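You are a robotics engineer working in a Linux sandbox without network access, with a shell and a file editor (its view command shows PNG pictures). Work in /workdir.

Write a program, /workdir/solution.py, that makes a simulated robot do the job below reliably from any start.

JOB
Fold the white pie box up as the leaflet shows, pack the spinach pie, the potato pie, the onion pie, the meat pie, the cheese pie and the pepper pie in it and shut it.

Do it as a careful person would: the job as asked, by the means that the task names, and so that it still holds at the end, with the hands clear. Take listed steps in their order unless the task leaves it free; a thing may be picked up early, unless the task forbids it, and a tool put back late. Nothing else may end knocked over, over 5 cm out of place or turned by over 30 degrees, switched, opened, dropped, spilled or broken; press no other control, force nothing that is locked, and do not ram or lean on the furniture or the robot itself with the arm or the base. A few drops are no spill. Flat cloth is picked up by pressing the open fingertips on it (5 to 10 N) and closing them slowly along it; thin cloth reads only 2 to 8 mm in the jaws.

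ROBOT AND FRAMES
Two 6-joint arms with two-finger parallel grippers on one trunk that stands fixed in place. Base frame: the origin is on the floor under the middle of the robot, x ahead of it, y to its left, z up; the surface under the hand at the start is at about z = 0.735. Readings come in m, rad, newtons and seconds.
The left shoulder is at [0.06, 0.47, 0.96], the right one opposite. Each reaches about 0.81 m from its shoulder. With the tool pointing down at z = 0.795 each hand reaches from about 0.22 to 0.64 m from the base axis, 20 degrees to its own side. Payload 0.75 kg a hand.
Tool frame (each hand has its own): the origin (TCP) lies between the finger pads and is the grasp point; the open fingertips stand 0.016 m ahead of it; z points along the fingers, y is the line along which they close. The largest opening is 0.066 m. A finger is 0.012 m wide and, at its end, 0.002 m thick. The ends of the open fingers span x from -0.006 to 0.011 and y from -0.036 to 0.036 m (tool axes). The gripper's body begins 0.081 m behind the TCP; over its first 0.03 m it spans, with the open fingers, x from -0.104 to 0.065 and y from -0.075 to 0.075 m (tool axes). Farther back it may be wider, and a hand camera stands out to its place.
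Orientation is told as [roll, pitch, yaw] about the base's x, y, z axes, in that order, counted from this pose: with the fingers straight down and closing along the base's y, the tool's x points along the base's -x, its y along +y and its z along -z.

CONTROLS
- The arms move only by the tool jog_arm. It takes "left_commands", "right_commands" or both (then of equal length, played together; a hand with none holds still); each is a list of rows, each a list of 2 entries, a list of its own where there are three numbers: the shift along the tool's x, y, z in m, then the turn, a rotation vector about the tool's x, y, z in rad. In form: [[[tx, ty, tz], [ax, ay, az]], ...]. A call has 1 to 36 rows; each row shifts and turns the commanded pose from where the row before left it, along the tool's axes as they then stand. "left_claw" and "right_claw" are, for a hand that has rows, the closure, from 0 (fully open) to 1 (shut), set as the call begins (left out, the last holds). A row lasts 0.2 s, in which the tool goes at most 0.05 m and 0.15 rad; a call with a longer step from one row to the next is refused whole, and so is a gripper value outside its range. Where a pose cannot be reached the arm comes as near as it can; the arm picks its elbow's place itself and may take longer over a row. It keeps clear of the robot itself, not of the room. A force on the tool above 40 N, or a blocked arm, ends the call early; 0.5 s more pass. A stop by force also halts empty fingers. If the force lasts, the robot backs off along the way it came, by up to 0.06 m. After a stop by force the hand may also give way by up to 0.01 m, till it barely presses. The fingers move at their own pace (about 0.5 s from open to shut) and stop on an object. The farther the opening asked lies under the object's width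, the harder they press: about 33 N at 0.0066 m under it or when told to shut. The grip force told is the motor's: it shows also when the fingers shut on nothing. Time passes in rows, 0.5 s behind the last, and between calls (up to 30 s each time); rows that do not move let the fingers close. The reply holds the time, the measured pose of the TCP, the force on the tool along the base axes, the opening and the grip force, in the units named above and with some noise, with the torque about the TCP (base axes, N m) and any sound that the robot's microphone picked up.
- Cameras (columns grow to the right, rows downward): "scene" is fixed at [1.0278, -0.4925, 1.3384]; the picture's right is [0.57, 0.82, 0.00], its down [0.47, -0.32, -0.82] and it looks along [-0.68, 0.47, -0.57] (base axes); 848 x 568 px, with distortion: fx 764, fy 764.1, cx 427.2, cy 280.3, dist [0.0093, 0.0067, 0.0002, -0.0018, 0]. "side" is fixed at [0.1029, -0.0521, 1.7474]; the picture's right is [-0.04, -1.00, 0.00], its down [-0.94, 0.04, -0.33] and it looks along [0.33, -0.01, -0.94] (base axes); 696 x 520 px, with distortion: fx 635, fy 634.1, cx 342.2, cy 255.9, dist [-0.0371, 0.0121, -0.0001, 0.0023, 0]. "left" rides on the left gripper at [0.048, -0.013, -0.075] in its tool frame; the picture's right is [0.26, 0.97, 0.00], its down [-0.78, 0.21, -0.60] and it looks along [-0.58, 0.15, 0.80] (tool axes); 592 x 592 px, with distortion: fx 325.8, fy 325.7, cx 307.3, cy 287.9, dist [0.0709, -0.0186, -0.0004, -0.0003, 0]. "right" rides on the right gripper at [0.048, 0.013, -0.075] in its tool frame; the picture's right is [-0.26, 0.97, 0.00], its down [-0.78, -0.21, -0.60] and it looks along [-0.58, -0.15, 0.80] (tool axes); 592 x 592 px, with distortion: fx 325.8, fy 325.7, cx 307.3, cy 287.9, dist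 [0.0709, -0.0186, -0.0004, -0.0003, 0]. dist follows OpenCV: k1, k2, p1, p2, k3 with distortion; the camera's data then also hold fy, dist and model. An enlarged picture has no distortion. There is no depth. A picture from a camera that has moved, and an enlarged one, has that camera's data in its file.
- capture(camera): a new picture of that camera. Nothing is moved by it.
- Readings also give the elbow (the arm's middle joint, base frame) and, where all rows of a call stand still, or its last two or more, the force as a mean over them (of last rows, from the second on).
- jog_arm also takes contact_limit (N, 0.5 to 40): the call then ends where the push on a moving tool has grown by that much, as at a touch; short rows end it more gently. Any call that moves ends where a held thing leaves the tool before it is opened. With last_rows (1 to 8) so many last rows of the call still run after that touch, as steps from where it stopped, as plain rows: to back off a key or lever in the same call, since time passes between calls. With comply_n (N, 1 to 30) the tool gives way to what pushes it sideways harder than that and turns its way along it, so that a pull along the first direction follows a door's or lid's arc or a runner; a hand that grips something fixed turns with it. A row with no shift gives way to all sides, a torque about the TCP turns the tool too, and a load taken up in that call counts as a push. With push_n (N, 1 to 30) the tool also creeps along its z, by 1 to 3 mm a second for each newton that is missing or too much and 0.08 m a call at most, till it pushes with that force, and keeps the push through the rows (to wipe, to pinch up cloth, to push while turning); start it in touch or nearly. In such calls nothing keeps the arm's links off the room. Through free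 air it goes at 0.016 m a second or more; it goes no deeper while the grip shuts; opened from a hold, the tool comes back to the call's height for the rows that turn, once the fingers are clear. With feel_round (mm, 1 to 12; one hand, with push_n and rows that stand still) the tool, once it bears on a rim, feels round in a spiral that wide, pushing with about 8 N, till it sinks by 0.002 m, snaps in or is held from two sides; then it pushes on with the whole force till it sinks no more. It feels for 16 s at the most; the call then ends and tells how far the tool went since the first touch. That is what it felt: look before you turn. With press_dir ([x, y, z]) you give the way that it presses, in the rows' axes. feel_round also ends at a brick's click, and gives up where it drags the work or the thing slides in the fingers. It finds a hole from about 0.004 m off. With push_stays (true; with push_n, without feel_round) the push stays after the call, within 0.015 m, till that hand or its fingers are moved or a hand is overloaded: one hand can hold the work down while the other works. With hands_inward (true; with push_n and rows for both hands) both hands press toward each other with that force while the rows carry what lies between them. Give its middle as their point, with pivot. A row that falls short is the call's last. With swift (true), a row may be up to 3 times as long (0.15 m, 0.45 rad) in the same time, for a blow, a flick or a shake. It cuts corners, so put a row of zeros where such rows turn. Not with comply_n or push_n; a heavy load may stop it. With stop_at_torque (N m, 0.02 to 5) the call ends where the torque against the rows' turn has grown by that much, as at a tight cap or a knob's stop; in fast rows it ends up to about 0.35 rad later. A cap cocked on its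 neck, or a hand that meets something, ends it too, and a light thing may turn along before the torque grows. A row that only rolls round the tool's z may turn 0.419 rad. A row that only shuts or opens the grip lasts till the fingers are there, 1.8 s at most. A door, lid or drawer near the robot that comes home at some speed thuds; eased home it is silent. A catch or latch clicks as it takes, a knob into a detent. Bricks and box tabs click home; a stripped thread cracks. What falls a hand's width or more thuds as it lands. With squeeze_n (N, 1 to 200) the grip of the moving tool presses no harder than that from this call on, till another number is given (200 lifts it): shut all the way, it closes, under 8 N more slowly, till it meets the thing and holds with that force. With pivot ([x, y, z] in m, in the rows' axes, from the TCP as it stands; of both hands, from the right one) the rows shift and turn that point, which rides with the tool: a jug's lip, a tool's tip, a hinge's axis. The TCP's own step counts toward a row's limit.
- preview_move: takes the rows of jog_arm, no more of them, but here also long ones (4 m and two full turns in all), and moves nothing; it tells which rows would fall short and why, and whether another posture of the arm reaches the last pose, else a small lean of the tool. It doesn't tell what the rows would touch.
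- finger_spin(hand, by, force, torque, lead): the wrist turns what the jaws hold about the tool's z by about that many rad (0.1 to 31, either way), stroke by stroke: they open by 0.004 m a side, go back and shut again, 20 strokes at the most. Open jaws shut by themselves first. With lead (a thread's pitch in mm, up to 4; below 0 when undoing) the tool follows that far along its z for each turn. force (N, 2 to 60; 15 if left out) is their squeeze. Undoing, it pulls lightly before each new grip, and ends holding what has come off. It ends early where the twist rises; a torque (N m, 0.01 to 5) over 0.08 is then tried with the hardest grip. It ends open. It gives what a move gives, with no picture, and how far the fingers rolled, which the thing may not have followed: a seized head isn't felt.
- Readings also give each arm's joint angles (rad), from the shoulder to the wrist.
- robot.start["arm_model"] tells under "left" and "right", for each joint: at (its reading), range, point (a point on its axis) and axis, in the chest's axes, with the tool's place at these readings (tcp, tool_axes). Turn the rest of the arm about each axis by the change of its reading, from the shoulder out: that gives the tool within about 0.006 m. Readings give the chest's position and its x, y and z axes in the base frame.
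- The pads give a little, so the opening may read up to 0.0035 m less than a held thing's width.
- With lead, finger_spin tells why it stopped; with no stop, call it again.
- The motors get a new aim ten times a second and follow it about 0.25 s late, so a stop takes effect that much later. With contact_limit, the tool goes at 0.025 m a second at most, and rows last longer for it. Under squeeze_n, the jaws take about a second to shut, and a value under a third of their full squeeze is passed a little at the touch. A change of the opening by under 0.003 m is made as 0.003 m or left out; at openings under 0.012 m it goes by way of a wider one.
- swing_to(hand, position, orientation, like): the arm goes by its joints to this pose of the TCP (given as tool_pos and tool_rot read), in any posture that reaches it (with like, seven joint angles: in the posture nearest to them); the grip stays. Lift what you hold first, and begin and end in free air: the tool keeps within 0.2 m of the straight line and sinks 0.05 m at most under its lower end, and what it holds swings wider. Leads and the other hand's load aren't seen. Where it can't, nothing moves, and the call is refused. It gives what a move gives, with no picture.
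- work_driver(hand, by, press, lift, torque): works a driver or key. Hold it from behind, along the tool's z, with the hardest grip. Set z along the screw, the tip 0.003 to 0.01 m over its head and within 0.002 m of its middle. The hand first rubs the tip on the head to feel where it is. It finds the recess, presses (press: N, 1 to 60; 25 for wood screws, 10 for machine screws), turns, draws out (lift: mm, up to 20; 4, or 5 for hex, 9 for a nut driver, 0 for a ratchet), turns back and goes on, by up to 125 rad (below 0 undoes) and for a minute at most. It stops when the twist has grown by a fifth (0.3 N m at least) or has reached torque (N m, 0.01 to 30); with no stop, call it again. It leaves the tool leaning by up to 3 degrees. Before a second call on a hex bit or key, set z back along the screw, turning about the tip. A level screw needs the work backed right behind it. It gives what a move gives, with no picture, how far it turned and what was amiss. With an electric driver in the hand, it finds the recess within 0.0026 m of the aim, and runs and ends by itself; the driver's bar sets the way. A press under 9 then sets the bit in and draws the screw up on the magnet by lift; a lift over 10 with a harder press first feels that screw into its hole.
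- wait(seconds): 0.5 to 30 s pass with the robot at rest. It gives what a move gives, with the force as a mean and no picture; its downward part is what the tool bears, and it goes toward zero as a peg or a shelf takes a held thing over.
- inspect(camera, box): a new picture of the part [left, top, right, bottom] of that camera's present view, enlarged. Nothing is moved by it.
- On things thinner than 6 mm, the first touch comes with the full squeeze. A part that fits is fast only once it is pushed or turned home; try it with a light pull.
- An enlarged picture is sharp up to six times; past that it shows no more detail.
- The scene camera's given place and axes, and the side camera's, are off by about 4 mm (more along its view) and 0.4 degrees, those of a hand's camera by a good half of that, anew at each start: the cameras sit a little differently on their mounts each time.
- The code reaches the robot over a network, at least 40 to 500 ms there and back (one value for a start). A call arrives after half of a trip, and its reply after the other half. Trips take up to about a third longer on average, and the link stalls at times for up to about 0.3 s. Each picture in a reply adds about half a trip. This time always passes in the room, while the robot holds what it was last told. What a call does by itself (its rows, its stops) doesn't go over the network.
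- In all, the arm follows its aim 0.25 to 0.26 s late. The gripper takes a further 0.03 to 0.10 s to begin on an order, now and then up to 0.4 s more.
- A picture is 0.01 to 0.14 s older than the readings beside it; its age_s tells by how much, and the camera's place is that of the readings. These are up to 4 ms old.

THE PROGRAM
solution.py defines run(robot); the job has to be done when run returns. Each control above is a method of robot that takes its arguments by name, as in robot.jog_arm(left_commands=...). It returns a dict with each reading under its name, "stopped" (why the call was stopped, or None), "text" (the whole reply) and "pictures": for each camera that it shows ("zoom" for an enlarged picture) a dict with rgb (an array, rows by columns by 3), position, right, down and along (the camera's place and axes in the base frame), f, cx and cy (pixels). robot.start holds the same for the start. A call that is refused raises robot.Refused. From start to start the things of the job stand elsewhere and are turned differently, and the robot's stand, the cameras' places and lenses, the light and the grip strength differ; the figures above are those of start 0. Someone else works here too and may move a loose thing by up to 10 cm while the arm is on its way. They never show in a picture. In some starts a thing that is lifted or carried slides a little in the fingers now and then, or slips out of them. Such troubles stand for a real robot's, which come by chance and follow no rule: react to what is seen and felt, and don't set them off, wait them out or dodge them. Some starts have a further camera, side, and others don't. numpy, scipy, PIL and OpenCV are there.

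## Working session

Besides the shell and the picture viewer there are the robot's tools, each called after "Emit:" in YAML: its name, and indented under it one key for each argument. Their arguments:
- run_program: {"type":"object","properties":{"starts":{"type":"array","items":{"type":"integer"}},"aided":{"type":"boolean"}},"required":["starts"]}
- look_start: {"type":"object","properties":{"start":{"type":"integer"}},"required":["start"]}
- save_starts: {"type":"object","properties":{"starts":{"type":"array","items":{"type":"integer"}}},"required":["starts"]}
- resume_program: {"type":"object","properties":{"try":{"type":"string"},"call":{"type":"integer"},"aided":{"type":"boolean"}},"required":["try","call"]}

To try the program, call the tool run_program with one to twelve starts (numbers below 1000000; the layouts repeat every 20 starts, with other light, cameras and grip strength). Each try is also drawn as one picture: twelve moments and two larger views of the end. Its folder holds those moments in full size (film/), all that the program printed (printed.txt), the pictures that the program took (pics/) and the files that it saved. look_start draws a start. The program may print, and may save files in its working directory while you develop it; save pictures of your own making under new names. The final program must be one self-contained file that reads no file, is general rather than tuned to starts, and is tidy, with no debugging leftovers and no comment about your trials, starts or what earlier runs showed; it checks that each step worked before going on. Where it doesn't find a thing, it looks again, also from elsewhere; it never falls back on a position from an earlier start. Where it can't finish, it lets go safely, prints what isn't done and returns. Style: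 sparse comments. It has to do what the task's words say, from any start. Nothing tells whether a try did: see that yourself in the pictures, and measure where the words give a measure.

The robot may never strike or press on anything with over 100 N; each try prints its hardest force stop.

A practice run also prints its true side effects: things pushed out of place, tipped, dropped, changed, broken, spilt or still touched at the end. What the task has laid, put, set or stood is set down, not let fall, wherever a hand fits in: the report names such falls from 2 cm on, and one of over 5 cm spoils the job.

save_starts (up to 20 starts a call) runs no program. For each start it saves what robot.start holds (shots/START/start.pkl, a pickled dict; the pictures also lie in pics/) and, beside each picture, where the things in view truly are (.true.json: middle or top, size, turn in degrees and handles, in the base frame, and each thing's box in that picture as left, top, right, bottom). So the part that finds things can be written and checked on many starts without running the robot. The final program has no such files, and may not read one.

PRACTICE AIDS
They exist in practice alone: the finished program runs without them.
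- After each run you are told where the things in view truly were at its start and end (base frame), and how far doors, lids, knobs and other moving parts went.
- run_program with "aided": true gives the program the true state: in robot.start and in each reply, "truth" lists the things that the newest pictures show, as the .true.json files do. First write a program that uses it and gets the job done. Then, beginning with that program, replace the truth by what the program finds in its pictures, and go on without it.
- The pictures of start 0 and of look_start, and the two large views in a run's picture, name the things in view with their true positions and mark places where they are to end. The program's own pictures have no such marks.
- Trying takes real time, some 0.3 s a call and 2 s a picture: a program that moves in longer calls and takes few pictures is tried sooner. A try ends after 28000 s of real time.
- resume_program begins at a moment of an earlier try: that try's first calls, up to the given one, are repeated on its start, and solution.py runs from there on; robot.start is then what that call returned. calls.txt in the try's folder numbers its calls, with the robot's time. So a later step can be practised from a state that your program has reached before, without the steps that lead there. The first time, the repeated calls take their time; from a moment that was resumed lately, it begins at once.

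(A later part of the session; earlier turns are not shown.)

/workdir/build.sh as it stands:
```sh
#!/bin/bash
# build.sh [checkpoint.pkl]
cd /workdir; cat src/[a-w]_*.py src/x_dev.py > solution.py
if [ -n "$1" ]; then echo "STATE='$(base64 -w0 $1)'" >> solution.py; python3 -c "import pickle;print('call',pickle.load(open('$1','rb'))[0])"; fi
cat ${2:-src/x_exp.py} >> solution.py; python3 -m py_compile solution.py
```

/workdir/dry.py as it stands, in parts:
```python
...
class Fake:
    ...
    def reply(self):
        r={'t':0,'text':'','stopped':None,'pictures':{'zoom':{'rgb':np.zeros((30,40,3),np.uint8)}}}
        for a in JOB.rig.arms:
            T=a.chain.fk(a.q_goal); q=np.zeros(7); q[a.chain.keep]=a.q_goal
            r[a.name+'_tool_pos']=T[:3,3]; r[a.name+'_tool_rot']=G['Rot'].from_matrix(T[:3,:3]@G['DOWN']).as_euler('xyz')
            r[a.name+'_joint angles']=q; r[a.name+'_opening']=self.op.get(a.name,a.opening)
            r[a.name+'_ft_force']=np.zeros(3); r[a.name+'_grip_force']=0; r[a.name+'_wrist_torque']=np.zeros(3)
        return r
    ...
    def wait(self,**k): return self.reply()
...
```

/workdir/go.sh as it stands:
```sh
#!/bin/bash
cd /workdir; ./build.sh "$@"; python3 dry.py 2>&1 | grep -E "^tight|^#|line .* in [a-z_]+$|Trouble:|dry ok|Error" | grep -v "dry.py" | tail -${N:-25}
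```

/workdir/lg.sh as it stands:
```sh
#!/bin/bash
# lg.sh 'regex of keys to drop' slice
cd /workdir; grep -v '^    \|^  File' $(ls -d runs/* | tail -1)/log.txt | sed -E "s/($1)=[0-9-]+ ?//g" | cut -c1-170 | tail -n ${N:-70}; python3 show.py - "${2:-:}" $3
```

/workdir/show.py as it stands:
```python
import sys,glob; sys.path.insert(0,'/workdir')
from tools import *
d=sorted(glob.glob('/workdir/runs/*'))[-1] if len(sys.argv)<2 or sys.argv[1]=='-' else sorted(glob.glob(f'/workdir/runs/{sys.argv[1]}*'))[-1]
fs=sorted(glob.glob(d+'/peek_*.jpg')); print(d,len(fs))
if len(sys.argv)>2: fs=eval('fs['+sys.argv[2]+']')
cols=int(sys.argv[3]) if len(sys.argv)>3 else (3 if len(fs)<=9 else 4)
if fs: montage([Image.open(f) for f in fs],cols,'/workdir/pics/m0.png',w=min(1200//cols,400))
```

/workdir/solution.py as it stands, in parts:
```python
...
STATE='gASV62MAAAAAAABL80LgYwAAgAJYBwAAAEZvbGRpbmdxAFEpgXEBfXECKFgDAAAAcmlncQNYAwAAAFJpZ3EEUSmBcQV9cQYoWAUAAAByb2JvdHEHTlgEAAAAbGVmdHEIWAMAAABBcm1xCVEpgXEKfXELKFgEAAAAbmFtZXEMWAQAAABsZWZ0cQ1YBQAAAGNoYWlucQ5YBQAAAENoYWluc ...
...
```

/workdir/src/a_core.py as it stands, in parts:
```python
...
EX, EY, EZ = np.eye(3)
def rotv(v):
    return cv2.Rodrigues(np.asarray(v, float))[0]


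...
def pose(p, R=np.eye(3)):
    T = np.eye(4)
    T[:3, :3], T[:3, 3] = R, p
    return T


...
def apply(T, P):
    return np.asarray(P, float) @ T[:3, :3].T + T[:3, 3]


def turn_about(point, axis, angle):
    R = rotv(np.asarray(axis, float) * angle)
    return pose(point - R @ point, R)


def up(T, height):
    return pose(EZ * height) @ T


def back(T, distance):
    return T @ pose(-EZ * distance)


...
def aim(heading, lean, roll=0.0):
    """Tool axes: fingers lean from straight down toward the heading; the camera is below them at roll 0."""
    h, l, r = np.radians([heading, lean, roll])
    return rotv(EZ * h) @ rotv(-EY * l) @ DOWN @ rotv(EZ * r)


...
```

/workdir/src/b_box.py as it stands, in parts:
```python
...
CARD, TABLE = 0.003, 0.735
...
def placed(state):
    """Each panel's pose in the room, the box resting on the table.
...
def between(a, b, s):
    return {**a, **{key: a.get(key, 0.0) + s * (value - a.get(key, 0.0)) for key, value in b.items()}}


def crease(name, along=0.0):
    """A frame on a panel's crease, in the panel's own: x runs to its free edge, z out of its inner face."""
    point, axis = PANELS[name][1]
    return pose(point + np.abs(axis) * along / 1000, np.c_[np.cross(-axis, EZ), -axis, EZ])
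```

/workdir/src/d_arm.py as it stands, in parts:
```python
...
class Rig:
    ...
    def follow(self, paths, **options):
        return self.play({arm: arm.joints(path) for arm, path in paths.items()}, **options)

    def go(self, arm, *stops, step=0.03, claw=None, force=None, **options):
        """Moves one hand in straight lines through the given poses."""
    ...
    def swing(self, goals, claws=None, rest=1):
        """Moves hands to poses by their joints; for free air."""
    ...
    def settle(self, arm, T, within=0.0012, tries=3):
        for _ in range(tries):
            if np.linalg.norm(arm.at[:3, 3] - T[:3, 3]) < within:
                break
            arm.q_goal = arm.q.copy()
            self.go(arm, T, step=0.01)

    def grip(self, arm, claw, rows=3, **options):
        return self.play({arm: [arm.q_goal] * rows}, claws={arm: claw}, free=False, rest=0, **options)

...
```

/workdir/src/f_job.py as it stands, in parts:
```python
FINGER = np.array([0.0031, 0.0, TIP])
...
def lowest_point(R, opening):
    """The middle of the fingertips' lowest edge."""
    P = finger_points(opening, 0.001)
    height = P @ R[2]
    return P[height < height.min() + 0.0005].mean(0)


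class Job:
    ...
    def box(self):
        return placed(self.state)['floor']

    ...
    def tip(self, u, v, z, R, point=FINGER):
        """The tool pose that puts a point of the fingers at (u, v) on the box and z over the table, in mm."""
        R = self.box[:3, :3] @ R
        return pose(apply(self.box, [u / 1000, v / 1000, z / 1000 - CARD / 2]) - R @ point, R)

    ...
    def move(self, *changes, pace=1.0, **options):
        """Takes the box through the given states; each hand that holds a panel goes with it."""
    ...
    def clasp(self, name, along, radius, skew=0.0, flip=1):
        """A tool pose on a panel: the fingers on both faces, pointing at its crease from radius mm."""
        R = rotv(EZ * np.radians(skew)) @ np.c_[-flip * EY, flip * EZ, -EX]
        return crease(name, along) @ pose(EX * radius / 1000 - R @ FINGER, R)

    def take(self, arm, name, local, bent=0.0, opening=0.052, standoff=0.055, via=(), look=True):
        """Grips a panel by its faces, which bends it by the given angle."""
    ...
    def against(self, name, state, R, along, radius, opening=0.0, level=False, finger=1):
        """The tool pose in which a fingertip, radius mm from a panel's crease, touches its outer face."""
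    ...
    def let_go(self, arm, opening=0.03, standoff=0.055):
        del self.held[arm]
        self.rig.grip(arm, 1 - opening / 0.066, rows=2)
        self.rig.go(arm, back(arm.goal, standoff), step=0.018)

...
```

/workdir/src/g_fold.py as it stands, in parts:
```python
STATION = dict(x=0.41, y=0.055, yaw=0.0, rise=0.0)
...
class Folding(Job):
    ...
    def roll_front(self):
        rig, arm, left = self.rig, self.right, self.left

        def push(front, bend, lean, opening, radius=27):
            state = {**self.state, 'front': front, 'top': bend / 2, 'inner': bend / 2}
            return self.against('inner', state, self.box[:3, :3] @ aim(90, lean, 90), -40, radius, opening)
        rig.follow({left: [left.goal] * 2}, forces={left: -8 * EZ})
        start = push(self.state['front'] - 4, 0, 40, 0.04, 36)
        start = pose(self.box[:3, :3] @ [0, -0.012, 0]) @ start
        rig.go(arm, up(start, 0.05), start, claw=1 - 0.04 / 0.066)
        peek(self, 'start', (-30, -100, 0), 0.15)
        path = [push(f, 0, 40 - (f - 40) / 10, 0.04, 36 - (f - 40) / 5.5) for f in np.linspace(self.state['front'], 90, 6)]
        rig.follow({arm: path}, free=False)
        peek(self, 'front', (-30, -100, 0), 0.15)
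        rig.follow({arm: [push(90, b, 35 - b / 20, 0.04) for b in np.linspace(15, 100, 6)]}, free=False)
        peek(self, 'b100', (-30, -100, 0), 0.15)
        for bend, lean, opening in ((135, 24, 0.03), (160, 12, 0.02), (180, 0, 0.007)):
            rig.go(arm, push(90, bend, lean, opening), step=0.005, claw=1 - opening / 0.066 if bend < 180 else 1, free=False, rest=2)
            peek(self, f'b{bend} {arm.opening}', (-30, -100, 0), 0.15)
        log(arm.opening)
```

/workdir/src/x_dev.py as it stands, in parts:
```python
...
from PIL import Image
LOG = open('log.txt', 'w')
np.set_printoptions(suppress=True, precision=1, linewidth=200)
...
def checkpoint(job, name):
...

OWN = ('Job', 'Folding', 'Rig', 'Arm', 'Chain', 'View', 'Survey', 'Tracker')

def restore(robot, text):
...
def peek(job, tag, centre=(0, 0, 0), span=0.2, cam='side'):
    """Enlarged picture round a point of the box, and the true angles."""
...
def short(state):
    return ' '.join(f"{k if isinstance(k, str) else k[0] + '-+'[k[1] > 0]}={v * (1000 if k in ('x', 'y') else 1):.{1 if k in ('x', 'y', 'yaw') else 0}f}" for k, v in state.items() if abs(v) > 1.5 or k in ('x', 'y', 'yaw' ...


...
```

View /workdir/pics/m0.png

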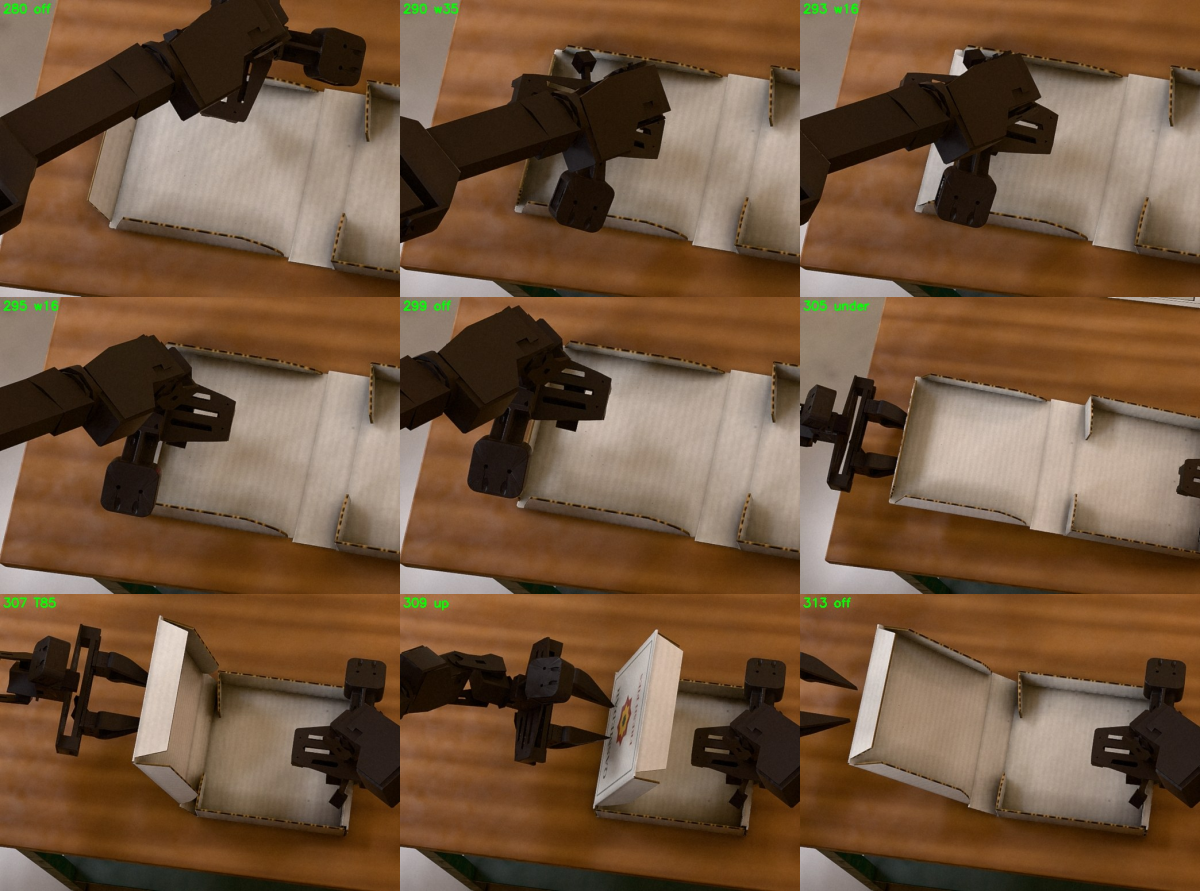

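```bash
cd /workdir
cp src/x_exp.py src/x_flaps2.py; ls runs/060_start13 | head -30; cat runs/060_start13/log.txt | cut -c1-200; cat runs/058_start13/log.txt | cut -c1-200 | tail -8; cat src/x_exp3.py
```

```text
calls.txt
ck_pushed.pkl
film
film.png
log.txt
peek_0186.jpg
peek_0188.jpg
peek_0190.jpg
peek_0192.jpg
peek_0194.jpg
peek_0196.jpg
peek_0199.jpg
pics
printed.txt
solution.py
trace.pkl
@ 186 lifted 0.0087 ear-=90 top=68 ear+=90 inner=112 front=90 side+=88 side-=88 heel+=99 x=407.0 y=65.0 yaw=0.0 z 1 tilt 0
    [-1.4  2.2  4.6] 7.9 [-36.7 -95.   25.8] [ 40.6 -98.7  52.2]
@ 188 push 3 0.0087 ear-=90 top=68 ear+=90 inner=112 front=90 side+=88 side-=88 heel+=99 x=407.0 y=65.0 yaw=0.0 z 1 tilt 0
    [-2.   2.4 -3.2] 7.6 [-36.2 -95.3  25.9] [ 39.7 -98.1  46.8]
@ 190 push 8 0.0087 ear-=90 top=68 ear+=90 inner=112 front=90 side+=88 side-=88 heel+=99 x=408.0 y=64.0 yaw=0.0 z 1 tilt 0
    [ 0.3 -0.6 -8.2] 7.0 [-36.9 -94.6  25.9] [ 38.9 -97.5  46.7]
@ 192 push 14 0.0087 ear-=90 top=68 ear+=90 inner=112 front=90 side+=88 side-=88 heel+=99 x=408.0 y=64.0 yaw=0.0 z 1 tilt 0
    [ -0.3   0.2 -14.1] 7.8 [-36.9 -94.8  25.7] [ 38.8 -97.6  46.6]
# 193 ['heard: click, click']
@ 194 push 22 0.0087 ear-=90 top=81 ear+=90 inner=100 front=90 side+=89 side-=89 heel+=99 x=407.0 y=64.0 yaw=0.0 z 1 tilt 0
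    [ -1.3   1.9 -18.8] 20.2 [-35.8 -95.   25.6] [ 39.7 -97.3  45.2]
CHECKPOINT pushed 194
@ 196 L off 0.0087 ear-=90 top=81 ear+=90 inner=100 front=90 side+=89 side-=89 heel+=99 x=406.0 y=65.0 yaw=0.3 z 1 tilt 0
    [-1.   1.9 -0.5] 19.7 [-36.5 -94.7  25.9] [ 38.  -31.1 107. ]
@ 199 off 0.0522 ear-=90 top=79 ear+=90 inner=100 front=89 side+=89 side-=89 heel+=99 x=406.0 y=65.0 yaw=0.3 z 1 tilt 0
    [-0.1  0.2 -1.2] 0.1 [-61.  -96.3  73.5] [ 37.9 -30.3 107.2]
    [ -3.6   5.5 -12.2] 21.9 [-35.6 -95.   25.1] [  45.1 -104.4   47.2]
@ 178 push 18 0.0081 ear-=90 top=62 inner=117 front=90 heel+=99 side+=88 ear+=90 side-=90 x=407.0 y=64.0 yaw=0.0 z 1 tilt 0
    [ -3.2   5.1 -17.9] 21.8 [-35.9 -94.9  25. ] [  44.9 -104.4   47.1]
CHECKPOINT pushed 178
@ 180 L off 0.0081 ear-=90 top=62 inner=118 front=90 heel+=99 side+=88 ear+=90 side-=90 x=405.0 y=65.0 yaw=0.3 z 1 tilt 0
    [ 0.2 -0.3 -0.9] 22.0 [-35.9 -94.5  25.3] [ 40.3 -30.6 108. ]
@ 183 off 0.0531 ear-=86 top=37 inner=70 front=52 heel+=99 side+=81 ear+=82 side-=82 x=401.0 y=59.0 yaw=0.0 z 1 tilt 0
    [ 0.3 -0.6 -1. ] 0.1 [-54.7 -90.8  72.9] [ 44.3 -24.1 108.5]
import pickle
def run(robot):
    rig=Rig(robot); log=[]
    for arm,sg in ((rig.left,1),(rig.right,-1)):
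        if sg<0: rig.go(rig.left,pose([0.3,0.42,1.0],aim(0,0)))
        for (x,y,z,hd,ln,ro) in [(0.33,0.0,0.93,0,0,0),(0.36,0.08,0.88,-80,10,0),(0.42,0.0,0.85,-90,25,0),(0.50,-0.03,0.85,-70,30,30),(0.48,0.0,0.86,-50,25,110),(0.40,-0.08,0.86,-70,25,170),(0.33,0.05,0.86,-50,-10,100),(0.33,0.10,0.86,10,20,0),(0.33,0.1,0.86,-130,25,0),(0.40,0.1,0.86,-100,10,-60),(0.40,0.1,0.9,-60,0,0),(0.40,0.1,0.86,-60,0,0)]:
            T=pose([x,y*sg+(0.03 if sg>0 else 0.0),z],aim(hd*sg,ln,-ro*sg))
            try: rig.go(arm,T,rest=2)
            except Trouble as e: print(e); continue
            e0=(arm.at[:3,3]-T[:3,3])*1000
            rig.settle(arm,T)
            print(arm.name,e0.round(1),((arm.at[:3,3]-T[:3,3])*1000).round(1),arm.q.round(2),(arm.lag.T*1000).round().astype(int).tolist())
            v=rig.picture(arm.name); log.append((arm.name,arm.q.copy(),arm.read.copy(),arm.heading.copy(),v.__dict__))
    pickle.dump(log,open('log.pkl','wb'))
```

```bash
cd /workdir && awk '/^STATE=/{f=1;next} f' runs/060_start13/solution.py; echo ------; awk '/^STATE=/{f=1;next} f' runs/058_start13/solution.py; echo -----; awk '/^STATE=/{f=1;next} f' runs/054_start13/solution.py | head -24
```

```text
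def experiment(robot):
    job = self = restore(robot, STATE); job.__class__ = Folding; rig = job.rig
    arm, left = self.right, self.left

    def see(tag):
        peek(self, f'{tag} {arm.opening}', (40, -95, 30), 0.08)
        self.lies_at(flat_pose(*[truestate(job)[k] for k in 'xy'], np.radians(truestate(job)['yaw']))) if rig.robot.truth else None
        log('   ', wforce(left), rig.reply['right_grip_force'], self.where(arm), self.where(left, P))
    R = aim(-90, 69, ROLL); P = lowest_point(R, 0)
    T = self.tip(40, -98, 48, R, P)
    rig.go(left, up(left.goal, 0.008), up(T, 0.008), step=0.004, free=False, rest=3)
    see('lifted')
    for f in (3, 8, 14, 22):
        rig.go(left, up(T, -0.004), step=0.003, force=-f * EZ, rest=3)
        see(f'push {f}')
    checkpoint(job, 'pushed')
    rig.go(left, up(T, 0.03), self.tip(40, -30, 110, R, P))
    see('L off')
    rig.grip(arm, 0.2); rig.go(arm, back(arm.goal, 0.06))
    see('off')
ROLL=-90
------


def experiment(robot):
    job = self = restore(robot, STATE); job.__class__ = Folding; rig = job.rig
    arm, left = self.right, self.left

    def see(tag):
        peek(self, f'{tag} {arm.opening}', (40, -95, 30), 0.08)
        self.lies_at(flat_pose(*[truestate(job)[k] for k in 'xy'], np.radians(truestate(job)['yaw']))) if rig.robot.truth else None
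        log('   ', wforce(left), rig.reply['right_grip_force'], self.where(arm), self.where(left, P))
    R = aim(-90, 67, ROLL); P = lowest_point(R, 0)
    T0 = arm.goal
    rig.grip(arm, 1, squeeze_n=9)
    rig.go(arm, up(turn_about(apply(T0, FINGER), EY, np.radians(-24)) @ T0, -0.002), step=0.008, free=False)
    see('lean')
    T = self.tip(40, -102, 48, R, P)
    rig.go(left, self.tip(40, 10, 110, aim(-90, 50, 0), P), claw=1)
    rig.swing({left: self.tip(40, -30, 100, R, P)})
    rig.go(left, up(T, 0.03), up(T, 0.012), step=0.01, claw=1)
    rig.settle(left, up(T, 0.008))
    see('over')
    checkpoint(job, 'over')
    rig.go(left, up(T, -0.004), step=0.003, free=False, rest=2)
    see('touch')
    for f in (3, 7, 12, 18):
        rig.go(left, up(T, -0.004), step=0.003, force=-f * EZ, rest=3)
        see(f'push {f}')
    checkpoint(job, 'pushed')
    rig.go(left, up(T, 0.03), self.tip(40, -30, 110, R, P))
    see('L off')
    rig.grip(arm, 0.2); rig.go(arm, back(arm.goal, 0.06))
    see('off')
ROLL=-90
-----


def experiment(robot):
    job = self = restore(robot, STATE); job.__class__ = Folding; rig = job.rig
    arm, left = self.right, self.left

    def see(tag):
        handpeek(self, left, f'{tag} {arm.opening}', (62, -90, 8), 0.028); log('   ', wforce(arm), rig.reply['right_grip_force'], self.where(arm))
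    T0 = arm.goal
    job.let_go(left, 0.025, 0.04)
    rig.swing({left: self.tip(45, 40, 30, aim(-90, 25, 0))}, claws={left: 0})
    job.look(left, 'caged')
    checkpoint(job, 'watch')
    see('pinched')
    rig.grip(arm, 1 - 0.014 / 0.066)
    see('14')
    rig.grip(arm, 1 - 0.010 / 0.066)
    see('10')
    rig.grip(arm, 1)
    see('shut')
    for f in (15, 30):
        rig.go(arm, T0, force=-f * EZ, rest=3)
        see(f'push {f}')
```

```bash
cd /workdir && head -8 runs/058_start13/log.txt | cut -c1-200; head -8 runs/059_start13/log.txt | cut -c1-200; awk '/^STATE=/{f=1;next} f' runs/059_start13/solution.py | sed -n 10,22p; tail -12 runs/046_start13/log.txt | cut -c1-200
```

```text
@ 163 lean 0.0081 ear-=90 top=63 inner=117 front=90 heel+=99 side+=88 ear+=90 x=411.0 y=63.0 yaw=0.3 z 1 tilt 0
    [ 1.  -2.6 -3.9] 22.3 [-36.4 -94.8  25.3] [52.7 35.  36.7]
@ 168 over 0.0081 ear-=90 top=62 inner=117 front=90 heel+=99 side+=88 ear+=90 side-=90 x=407.0 y=64.0 yaw=0.3 z 1 tilt 0
    [-1.3  2.2  1.6] 22.3 [-35.8 -94.4  25.4] [  44.4 -103.5   55.8]
CHECKPOINT over 168
@ 170 touch 0.0081 ear-=90 top=62 inner=117 front=90 heel+=99 side+=88 ear+=90 side-=90 x=408.0 y=64.0 yaw=0.0 z 1 tilt 0
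    [-0.5  1.4  4.9] 22.2 [-35.9 -95.1  25.4] [  44.8 -104.3   47.6]
@ 172 push 3 0.0081 ear-=90 top=62 inner=118 front=90 heel+=99 side+=88 ear+=90 side-=90 x=408.0 y=64.0 yaw=0.0 z 1 tilt 0
@ 180 13 0.0133 ear-=90 ear+=90 top=69 inner=105 front=90 side+=88 side-=88 heel+=99 x=407.0 y=64.0 yaw=0.0 z 1 tilt 0
    [ -1.9   3.1 -16.7] 0.0 [-36.3 -94.2  25.3] [  44.8 -103.7   46.2]
@ 182 shut 6 0.0107 ear-=90 ear+=90 top=69 inner=105 front=90 side+=88 side-=88 heel+=99 x=407.0 y=64.0 yaw=0.0 z 1 tilt 0
    [ -1.9   3.2 -16.6] 13.5 [-36.4 -93.9  25.4] [  44.8 -103.8   46.3]
@ 184 push 24 0.0104 ear-=90 ear+=90 top=69 inner=106 front=90 side+=88 side-=88 heel+=99 x=407.0 y=64.0 yaw=0.0 z 0 tilt 0
    [ -3.3   5.3 -21.2] 13.2 [-36.4 -94.   25.4] [  44.9 -103.8   46.2]
CHECKPOINT pushed 184
@ 186 L off 0.009 ear-=90 ear+=90 top=68 inner=112 front=90 side+=88 side-=88 heel+=99 x=406.0 y=66.0 yaw=0.8 z 1 tilt 0
        log('   ', wforce(left), rig.reply['right_grip_force'], self.where(arm), self.where(left, P))
    R = aim(-90, 67, ROLL); P = lowest_point(R, 0)
    T = self.tip(40, -102, 48, R, P)
    rig.grip(arm, 1 - 0.013 / 0.066)
    see('13')
    rig.grip(arm, 1, squeeze_n=6, rows=8)
    see('shut 6')
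    rig.go(left, left.goal, force=-24 * EZ, rest=3)
    see('push 24')
    checkpoint(job, 'pushed')
    rig.go(left, up(T, 0.03), self.tip(40, -30, 110, R, P))
    see('L off')
    rig.grip(arm, 0.2); rig.go(arm, back(arm.goal, 0.06))
CHECKPOINT e 142
look 143 front raised x=411.0 y=59.0 yaw=0.0 front=41 inner=4 ear-=87 heel+=99 heel-=91 ear+=82 side+=81 side-=90 0
@ 146 start heel-=91 inner=4 front=41 side-=90 ear-=86 ear+=82 x=410.0 y=59.0 yaw=0.0 z 0 tilt 0
@ 148 front heel-=91 top=4 inner=6 front=85 side-=90 ear-=89 ear+=88 x=410.0 y=59.0 yaw=0.0 z 0 tilt 0
@ 150 b100 heel-=91 top=60 inner=23 front=91 side-=89 ear-=108 ear+=100 x=410.0 y=59.0 yaw=0.0 z 0 tilt 0
@ 152 b135 0.0313 heel-=91 top=61 inner=39 front=91 side-=90 ear-=102 ear+=98 x=411.0 y=60.0 yaw=0.0 z 0 tilt 0
stopped: stopped in row 4 (right hand): the held thing left the tool; the commanded pose is now the measured one
@ 154 b160 0.0206 heel-=91 top=55 inner=94 front=88 side-=90 ear-=90 ear+=89 x=412.0 y=62.0 yaw=0.3 z 0 tilt 0
@ 156 b180 0.0081 heel-=91 top=65 inner=115 front=90 side-=90 ear-=90 ear+=90 x=412.0 y=61.0 yaw=0.0 z 0 tilt 0
0.0081
CHECKPOINT f 156
@ 159 off heel-=91 top=34 inner=62 front=51 side-=90 ear-=87 ear+=82 x=410.0 y=59.0 yaw=-1.1 z 1 tilt 0
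```

```bash
cd /workdir && cat > q.py <<'EOF'
# quick console: python3 -i q.py  or  exec(open('q.py').read())
import os,glob,numpy as np
src=''.join(open(f).read() for f in sorted(glob.glob('/workdir/src/[a-w]_*.py')))+open('/workdir/src/x_dev.py').read().replace("open('log.txt', 'w')","__import__('sys').stdout")
exec(compile(src,'sol','exec'))
class _R: start=None; Refused=Exception
def ck(path):
    j=restore(_R(),base64.b64encode(open(path,'rb').read())); j.__class__=Folding; return j
def hlr(R):
    z=R[:3,2]; h=np.degrees(np.arctan2(z[1],z[0])); l=np.degrees(np.arccos(-z[2]))
    D=aim(h,l).T@R[:3,:3]; return np.round([h,l,np.degrees(np.arctan2(D[1,0],D[0,0]))])
EOF
python3 -c "
exec(open('q.py').read())
j=ck('runs/060_start13/ck_pushed.pkl'); print(short(j.state))
w=('side',-1)
for sk in (25,-25):
  for fl in (1,-1): print(sk,fl,hlr(placed(j.state)[w]@j.clasp(w,-40,18,sk,fl)))
"
```

```text
x=407.0 y=64.0 yaw=0.0 front=90 top=65 inner=115 ear-=90 heel+=99 heel-=91 ear+=90 side+=88 side-=90
25 1 [ 90.  25. 180.]
25 -1 [90. 25. -0.]
-25 1 [-90.  25.   0.]
-25 -1 [ -90.   25. -180.]
```

```bash
cd /workdir && python3 - <<'EOF'
s=open('src/g_fold.py').read()
a=s.index("        for bend, lean, opening in ((135, 24, 0.03)")
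s=s[:a]+'''        for bend, lean, opening in ((135, 24, 0.03), (160, 12, 0.02)):
            rig.go(arm, push(90, bend, lean, opening), step=0.005, claw=1 - opening / 0.066, free=False, rest=2)
            peek(self, f'b{bend} {arm.opening}', (-30, -100, 0), 0.15)
        rig.go(arm, push(90, 180, 0, 0.008), step=0.005, claw=1, squeeze_n=6, free=False, rest=5)
        self.state.update(front=90, top=68, inner=112)
        peek(self, f'pinch {arm.opening}', (-30, -100, 0), 0.15)

    def click_tabs(self):
        rig, left, right = self.rig, self.left, self.right
        rig.go(right, up(turn_about(apply(right.goal, FINGER), self.box[:3, 1], np.radians(-24)) @ right.goal, -0.002),
               step=0.008, free=False)
        self.let_go(left, 0.025, 0.04)
        rig.swing({left: self.tip(45, 40, 60, aim(-90, 25))}, claws={left: 0})
        self.look(left, 'pinched')
        R = aim(-90, 69, -90)
        end = lowest_point(R, 0)
        rig.go(left, self.tip(40, 10, 110, aim(-90, 50), end), claw=1)
        rig.swing({left: self.tip(40, -30, 100, R, end)})
        ridge = self.tip(40, -98, 48, R, end)
        rig.go(left, up(ridge, 0.03), up(ridge, 0.012), step=0.01)
        rig.settle(left, up(ridge, 0.008))
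        rig.go(left, up(ridge, -0.004), step=0.003, free=False)
        for force in (8, 15, 21, 27, 33):
            rig.go(left, left.goal, force=-force * EZ, rest=3)
            heard = 'click' in rig.reply['text']
            peek(self, f'push {force} {right.opening}', (40, -95, 30), 0.08)
            if heard:
                break
        self.state.update(top=80, inner=100)
        rig.go(left, up(ridge, 0.03), self.tip(40, -30, 110, R, end), free=False)
        rig.grip(right, 0.5, squeeze_n=200)
        rig.go(right, back(right.goal, 0.05))
        peek(self, 'off', (40, -95, 30), 0.08)
'''
open('src/g_fold.py','w').write(s)
open('src/h_lid.py','w').write('''

WALL = ('side', -1)
LID_UP = dict(pitch=-16, back=-2, lid=-1)


class Closing(Folding):
    def bend_flaps(self):
        rig, left, right = self.rig, self.left, self.right
        rig.swing({left: self.tip(0, 250, 220, aim(-90, 30))}, claws={left: 0.3})
        self.take(right, WALL, self.clasp(WALL, -40, 18, 20, -1), opening=0.04)
        self.move({**STATION, **LID_UP, 'y': 0.0, 'x': 0.44})
        peek(self, 'pitched', (0, 100, 0), 0.3)
        for name, x, along, radius, skew, flip in ((('wing', -1), 0.44, 288, 19, -68, -1), (('wing', 1), 0.39, 288, 19, 68, 1),
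                                                   ('lip', 0.40, 0, 17, 0, -1)):
            self.move({'x': x})
            self.take(left, name, self.clasp(name, along, radius, skew, flip), bent=5, opening=0.045, standoff=0.06)
            self.move({name: 108}, pace=1.5)
            rig.robot.wait(seconds=2)
            self.move({name: 63}, pace=1.5)
            self.let_go(left, 0.02, 0.06)
            self.state[name] = 57
            peek(self, 'off', (0, 100, 0), 0.3)
        rig.swing({left: self.tip(0, 250, 120, aim(-90, 30))}, claws={left: 0.3})
        self.move({'pitch': 0, 'y': -0.01, 'x': 0.39, 'back': 0, 'lid': 0})

    def crease_flap(self, name, along, skew, flip):
        """One finger stands on the lid while the other closes over the flap and lays it flat."""
        rig, arm = self.rig, self.left

        def stand(opening, tilt):
            anchor = min(42, 57.5 - 35 * np.cos(np.radians(self.state[name])))
            R = (placed({**self.state, name: 90 + tilt})[name] @ self.clasp(name, along, 20, skew, flip))[:3, :3]
            spot = apply(placed(self.state)['lid'] @ crease(name, along), [-anchor / 1000, 0, CARD / 2])
            return pose(spot - R @ lowest_point(R, opening / 1000), R)
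        rig.swing({arm: up(stand(66, 15), 0.06)}, claws={arm: 0})
        self.look(arm, 'flap')
        rig.go(arm, up(stand(66, 15), 0.04), up(stand(66, 15), 0.008), step=0.012)
        rig.go(arm, stand(66, 15), step=0.004, free=False)
        inward = -(placed(self.state)['lid'] @ crease(name, along))[:3, 0]
        rig.go(arm, arm.goal, force=-16 * EZ, rest=2)
        for opening, tilt in ((55, 22), (45, 30), (35, 35), (25, 33), (16, 24), (16, 8)):
            rig.go(arm, stand(opening, tilt), step=0.008, claw=1 - opening / 66, force=2 * inward - 17 * EZ)
        peek(self, 'flat', (0, 100, 0), 0.3)
        rig.robot.wait(seconds=4)
        rig.go(arm, arm.goal, force=-5 * EZ)
        rig.go(arm, up(stand(50, 10), 0.01), up(stand(50, 10), 0.06), claw=1 - 50 / 66, free=False)
        self.state[name] = 97

    def crease_flaps(self):
        for name, along, skew, flip in ((('wing', -1), 240, -15, 1), (('wing', 1), 235, -18, -1), ('lip', 0, 0, 1)):
            self.rig.swing({self.left: self.tip(0, 260, 110, aim(-90, 8))}, rest=0)
            self.crease_flap(name, along, skew, flip)

    def behind(self, state, radius, lean):
        return self.against('lid', state, rotv(EZ * np.radians(state['yaw'])) @ aim(-90, lean), 0, radius, 0.04, finger=0)

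    def push_lid(self, start, *stops, count=6):
        """The left fingertips push the lid from behind; a stop is a change of state, their radius and their lean."""
        paths = {self.left: [], **{arm: [] for arm in self.held}}
        for change, *end in stops:
            for s in np.linspace(0, 1, count + 1)[1:]:
                state = between(self.state, change, s)
                paths[self.left].append(self.behind(state, *(np.array(start) * (1 - s) + s * np.array(end))))
                for arm, (panel, local) in self.held.items():
                    paths[arm].append(placed(state)[panel] @ local)
            self.state, start = state, end
        self.rig.follow(paths, free=False)

    def raise_lid(self):
        rig, left, right = self.rig, self.left, self.right
        rig.swing({left: self.tip(0, 400, 170, aim(-90, 45))}, claws={left: 0.4})
        self.move({**STATION, **LID_UP, 'y': 0.0})
        under = up(self.behind(self.state, 160, 80), -0.015)
        rig.swing({left: pose(EY * 0.06) @ under})
        rig.go(left, under)
        self.push_lid((160, 80), (dict(pitch=0, back=32, lid=8), 155, 85), (dict(back=72, lid=12), 110, 80))
        self.push_lid((110, 80), (dict(back=92, lid=12), 60, 70))
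        peek(self, 'up', (0, 100, 50), 0.25)
        rig.robot.wait(seconds=4)
        self.push_lid((60, 70), (dict(back=72, lid=8), 80, 80), (dict(back=45, lid=4), 100, 85), count=4)
        rig.go(left, pose(EY * 0.1) @ left.goal)
        self.let_go(right, 0.04, 0.06)
        self.state.update(back=52, lid=5)
        peek(self, 'off', (0, 100, 50), 0.25)

    def shut(self):
        rig, left, right = self.rig, self.left, self.right
        stop = self.against('front', self.state, self.box[:3, :3] @ aim(90, 40), 0, 16, 0.066, level=True, finger=0)
        away = pose(-0.015 * self.box[:3, 1]) @ stop
        rig.swing({right: up(away, 0.07)}, claws={right: 0})
        rig.go(right, away, stop, step=0.012)
        rig.go(left, self.behind({**self.state, 'back': self.state['back'] - 8}, 100, 85))
        self.state['back'] -= 8
        self.push_lid((100, 85), (dict(back=90, lid=12), 90, 70))
        peek(self, 'up', (0, 0, 50), 0.2)
        start = (90, 70)
        for lid, radius, lean in ((40, 90, 50), (55, 90, 42), (75, 100, 32), (85, 110, 27), (92, 110, 25)):
            self.push_lid(start, (dict(lid=lid), radius, lean), count=4)
            start = (radius, lean)
            peek(self, f'lid {lid}', (0, 0, 50), 0.2)
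        rig.go(left, left.goal, force=-8 * EZ, rest=4)
        peek(self, 'pressed', (0, 0, 50), 0.2)
        checkpoint(self, 'shut')
        rig.robot.wait(seconds=4)
        rig.go(left, up(left.goal, 0.02), up(back(left.goal, 0.1), 0.06), step=0.01, free=False)
        peek(self, 'off', (0, 0, 50), 0.2)
''')
s=open('src/x_dev.py').read().replace("OWN = ('Job', 'Folding',","OWN = ('Job', 'Folding', 'Closing', 'Packing',")
open('src/x_dev.py','w').write(s)
s=open('q.py').read().replace("j.__class__=Folding","j.__class__=globals().get('Packing',Closing)")
open('q.py','w').write(s)
EOF
cat > src/x_exp.py <<'EOF'


def experiment(robot):
    job = self = restore(robot, STATE); job.__class__ = Closing; rig = job.rig
    right, left = self.right, self.left
    self.roll_front()
    self.click_tabs()
    checkpoint(job, 'g')
    self.bend_flaps()
    self.crease_flaps()
    self.look(left, 'flaps')
    checkpoint(job, 'i')
    self.raise_lid()
    self.look(right, 'raised')
    checkpoint(job, 'j')
    self.shut()
EOF
./go.sh runs/046_start13/ck_e.pkl
```

```text
call 142
tight roll_front:907 experiment:1264 {'rtray': 11}
tight roll_front:915 experiment:1264 {'rbox': 9}
tight roll_front:915 experiment:1264 {'rbox': 11}
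tight take:740 bend_flaps:963 {'lstand': 10}
tight take:743 bend_flaps:963 {'lstand': 9}
tight push_lid:1014 raise_lid:1024 {'rbox': 7}
tight push_lid:1014 raise_lid:1027 {'lbox': -25}
tight shut:1038 experiment:1274 {'rtray': 7}
dry ok 115 calls 796 rows
```

Emit:
resume_program:
  try: "046_start13"
  call: 142
  aided: true

```text
start 13: the program ran to its end; ended at 438 s after 92 calls; force stops 1, the hardest at 45 N; side effects: pie box left dust is still touched; pie box left side is still touched; picture: runs/067_start13/film.png
truly, at the start (base frame, m): white pie box middle [0.437, 0.024, 0.736], turned -1.0 degrees; spinach pie middle [0.407, -0.229, 0.75], turned -99.0 degrees; white pie box inside top [0.437, 0.026, 0.738], turned -1.0 degrees; potato pie middle [0.487, -0.234, 0.75], turned -90.0 degrees; onion pie middle [0.567, -0.239, 0.75], turned -81.0 degrees; meat pie middle [0.406, -0.31, 0.75], turned -99.0 degrees; cheese pie middle [0.486, -0.314, 0.75], turned -90.0 degrees; pepper pie middle [0.566, -0.319, 0.75], turned -81.0 degrees; pierced wind cover middle [0.432, -0.455, 0.77], turned -90.0 degrees; baking tray middle [0.488, -0.274, 0.739], turned -93.0 degrees; bowl grommet middle [0.337, -0.45, 0.755], turned -90.0 degrees; brass shaft sleeve middle [0.332, -0.53, 0.775], turned -90.0 degrees; clay pipe bowl middle [0.412, -0.555, 0.772], turned -90.0 degrees; white pie box inner wall middle [0.433, -0.143, 0.736], turned to 0.0 degrees (shut 90.0, open 0.0); white pie box left side middle [0.323, 0.027, 0.736], turned to 0.0 degrees (shut 90.0, open 0.0); white pie box wall top middle [0.433, -0.119, 0.736], turned to 0.0 degrees (shut 90.0, open 0.0)
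truly, at the end (base frame, m): white pie box middle [0.409, -0.019, 0.741], turned -6.0 degrees; spinach pie middle [0.407, -0.229, 0.75], turned -99.0 degrees; white pie box inside top [0.409, -0.017, 0.742], turned -6.0 degrees; potato pie middle [0.487, -0.234, 0.75], turned -90.0 degrees; onion pie middle [0.567, -0.239, 0.75], turned -81.0 degrees; meat pie middle [0.406, -0.31, 0.75], turned -99.0 degrees; cheese pie middle [0.486, -0.314, 0.75], turned -90.0 degrees; pepper pie middle [0.566, -0.319, 0.75], turned -81.0 degrees; white pie box left lid wing middle [0.345, 0.223, 0.754], turned to 82.0 degrees (shut 90.0, open 0.0); white pie box left side middle [0.314, -0.008, 0.762], turned to 79.3 degrees (shut 90.0, open 0.0); white pie box left front ear middle [0.33, -0.105, 0.771], turned to 85.8 degrees (shut 90.0, open 0.0); white pie box lid middle [0.434, 0.211, 0.738], turned to 0.6 degrees (shut 90.0, open 0.0); white pie box inner wall middle [0.397, -0.126, 0.8], turned to 27.2 degrees (shut 90.0, open 0.0); white pie box front wall middle [0.397, -0.129, 0.762], turned to 48.3 degrees (shut 90.0, open 0.0); white pie box lid flap middle [0.445, 0.311, 0.753], turned to 55.5 degrees (shut 90.0, open 0.0); white pie box wall top middle [0.395, -0.141, 0.782], turned to 55.8 degrees (shut 90.0, open 0.0)
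truly, parts that move: white pie box inner wall turns from 90 (shut) to 0 (open) degrees: 0 at the start, 0 to 54 on the way, 27.2 at the end; white pie box left side turns from 90 (shut) to 0 (open) degrees: 0 at the start, 0 to 141 on the way, 79.3 at the end; white pie box wall top turns from 90 (shut) to 0 (open) degrees: 0 at the start, 0 to 97.6 on the way, 55.8 at the end; white pie box left back ear turns from 90 (shut) to 0 (open) degrees: 0 at the start, -0.6 to 157.8 on the way, 91 at the end; white pie box back wall turns from 90 (shut) to 0 (open) degrees: -0 at the start, -0.7 to 3.2 on the way, -0 at the end; white pie box left front ear turns from 90 (shut) to 0 (open) degrees: -0 at the start, -10.5 to 148.3 on the way, 85.8 at the end; white pie box front wall turns from 90 (shut) to 0 (open) degrees: -0 at the start, -2.8 to 91 on the way, 48.3 at the end; white pie box left lid wing turns from 90 (shut) to 0 (open) degrees: 0 at the start, 0 to 101.9 on the way, 82 at the end
EXC
```

```bash
cd /workdir && ./lg.sh 'ear.|heel.' -16:
```

```text
@ 145 start side-=90 inner=4 front=41 x=411.0 y=59.0 yaw=0.0 z -2 tilt 0
@ 147 front side-=90 inner=7 top=4 front=82 x=411.0 y=59.0 yaw=0.0 z -2 tilt 0
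@ 149 b100 side-=90 inner=20 top=60 front=91 x=411.0 y=59.0 yaw=0.0 z -2 tilt 0
stopped: stopped in row 5 (right hand): the held thing left the tool; the commanded pose is now the measured one
@ 151 b135 0.0302 side-=90 inner=16 top=97 front=91 x=411.0 y=60.0 yaw=0.0 z -2 tilt 0
stopped: stopped in row 4 (right hand): the held thing left the tool; the commanded pose is now the measured one
@ 153 b160 0.02 side-=91 inner=46 top=96 front=88 x=411.0 y=60.0 yaw=0.0 z -2 tilt 0
@ 155 pinch 0.0171 side-=90 inner=52 top=98 front=88 x=411.0 y=60.0 yaw=0.0 z -2 tilt 0
look 160 pinched x=410.0 y=59.0 yaw=0.0 front=89 top=98 inner=53 side+=90 side-=90 0
@ 168 push 8 0.0177 side-=90 inner=54 top=97 front=89 side+=90 x=409.0 y=59.0 yaw=0.0 z 0 tilt 0
@ 170 push 15 0.0177 side-=90 inner=54 top=97 front=89 side+=90 x=409.0 y=59.0 yaw=0.0 z 0 tilt 0
@ 172 push 21 0.0177 side-=90 inner=53 top=97 front=89 side+=90 x=409.0 y=59.0 yaw=0.0 z 1 tilt 0
@ 174 push 27 0.0177 side-=90 inner=53 top=97 front=89 side+=90 x=409.0 y=59.0 yaw=0.0 z 1 tilt 0
@ 176 push 33 0.0177 side-=90 inner=53 top=97 front=89 side+=90 x=409.0 y=59.0 yaw=0.0 z 1 tilt 0
@ 180 off side-=82 inner=32 top=66 front=61 side+=81 x=396.0 y=58.0 yaw=-2.1 z 1 tilt 0
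CHECKPOINT g 180
look 183 take ('side', -1) x=367.0 y=58.0 yaw=-8.0 front=51 top=57 inner=28 side+=81 side-=82 0
take ('side', -1) 0.0017
@ 187 pitched side-=81 inner=28 top=56 front=50 x=440.0 y=2.0 yaw=0.0 z -1 tilt 16
look 190 take ('wing', -1) x=440.0 y=1.0 yaw=0.0 front=50 top=56 inner=28 side+=81 side-=81 pitch=-16 0
take ('wing', -1) 0.002
@ 198 off side-=78 inner=28 top=56 front=50 wing-=56 x=440.0 y=4.0 yaw=0.0 z 2 tilt 15
look 201 take ('wing', 1) x=391.0 y=0.0 yaw=0.0 front=50 top=56 inner=28 wing-=56 side+=81 side-=80 pitch=-14 0
take ('wing', 1) 0.002
@ 209 off side-=77 inner=28 top=56 front=50 wing+=57 x=393.0 y=3.0 yaw=1.0 z 1 tilt 13
look 212 take lip x=402.0 y=-1.0 yaw=0.0 front=50 top=56 inner=28 wing+=57 wing-=56 side+=81 side-=79 pitch=-12 0
take lip 0.002
@ 220 off side-=78 inner=28 top=56 front=50 lip=56 x=405.0 y=-1.0 yaw=0.0 z -3 tilt 10
short: t: 422.1
left_tool_pos: [0.4113, 0.2297, 0.9501]
left_tool_rot: [0.016, -0.321, -1.501]
left_ft_force: [-8.2, 4.1, -1.4]
left_wrist_torque: [-0.12, -0.17, 0.13]
left_opening: 0.0458
left_grip_force: 0.0
left_joint angles: [0.476, 0.159, 0.0, 1.777, 0.307, 1.042, -1.155]
left_elbow: [0.1549, 0.421, 1
look 225 flap x=403.0 y=-5.0 yaw=-1.0 lip=56 front=50 top=56 inner=28 wing+=57 wing-=56 side+=81 side-=79 8
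stopped: stopped in row 4 (left hand): the held thing left the tool; the commanded pose is now the measured one
stopped: stopped in row 5 (left hand): the force on the tool passed its limit at 45 N (the readings are from after the stop); the
Traceback (most recent call last):
<run_path>.Trouble: a hand ran into something

/workdir/runs/067_start13 16
```

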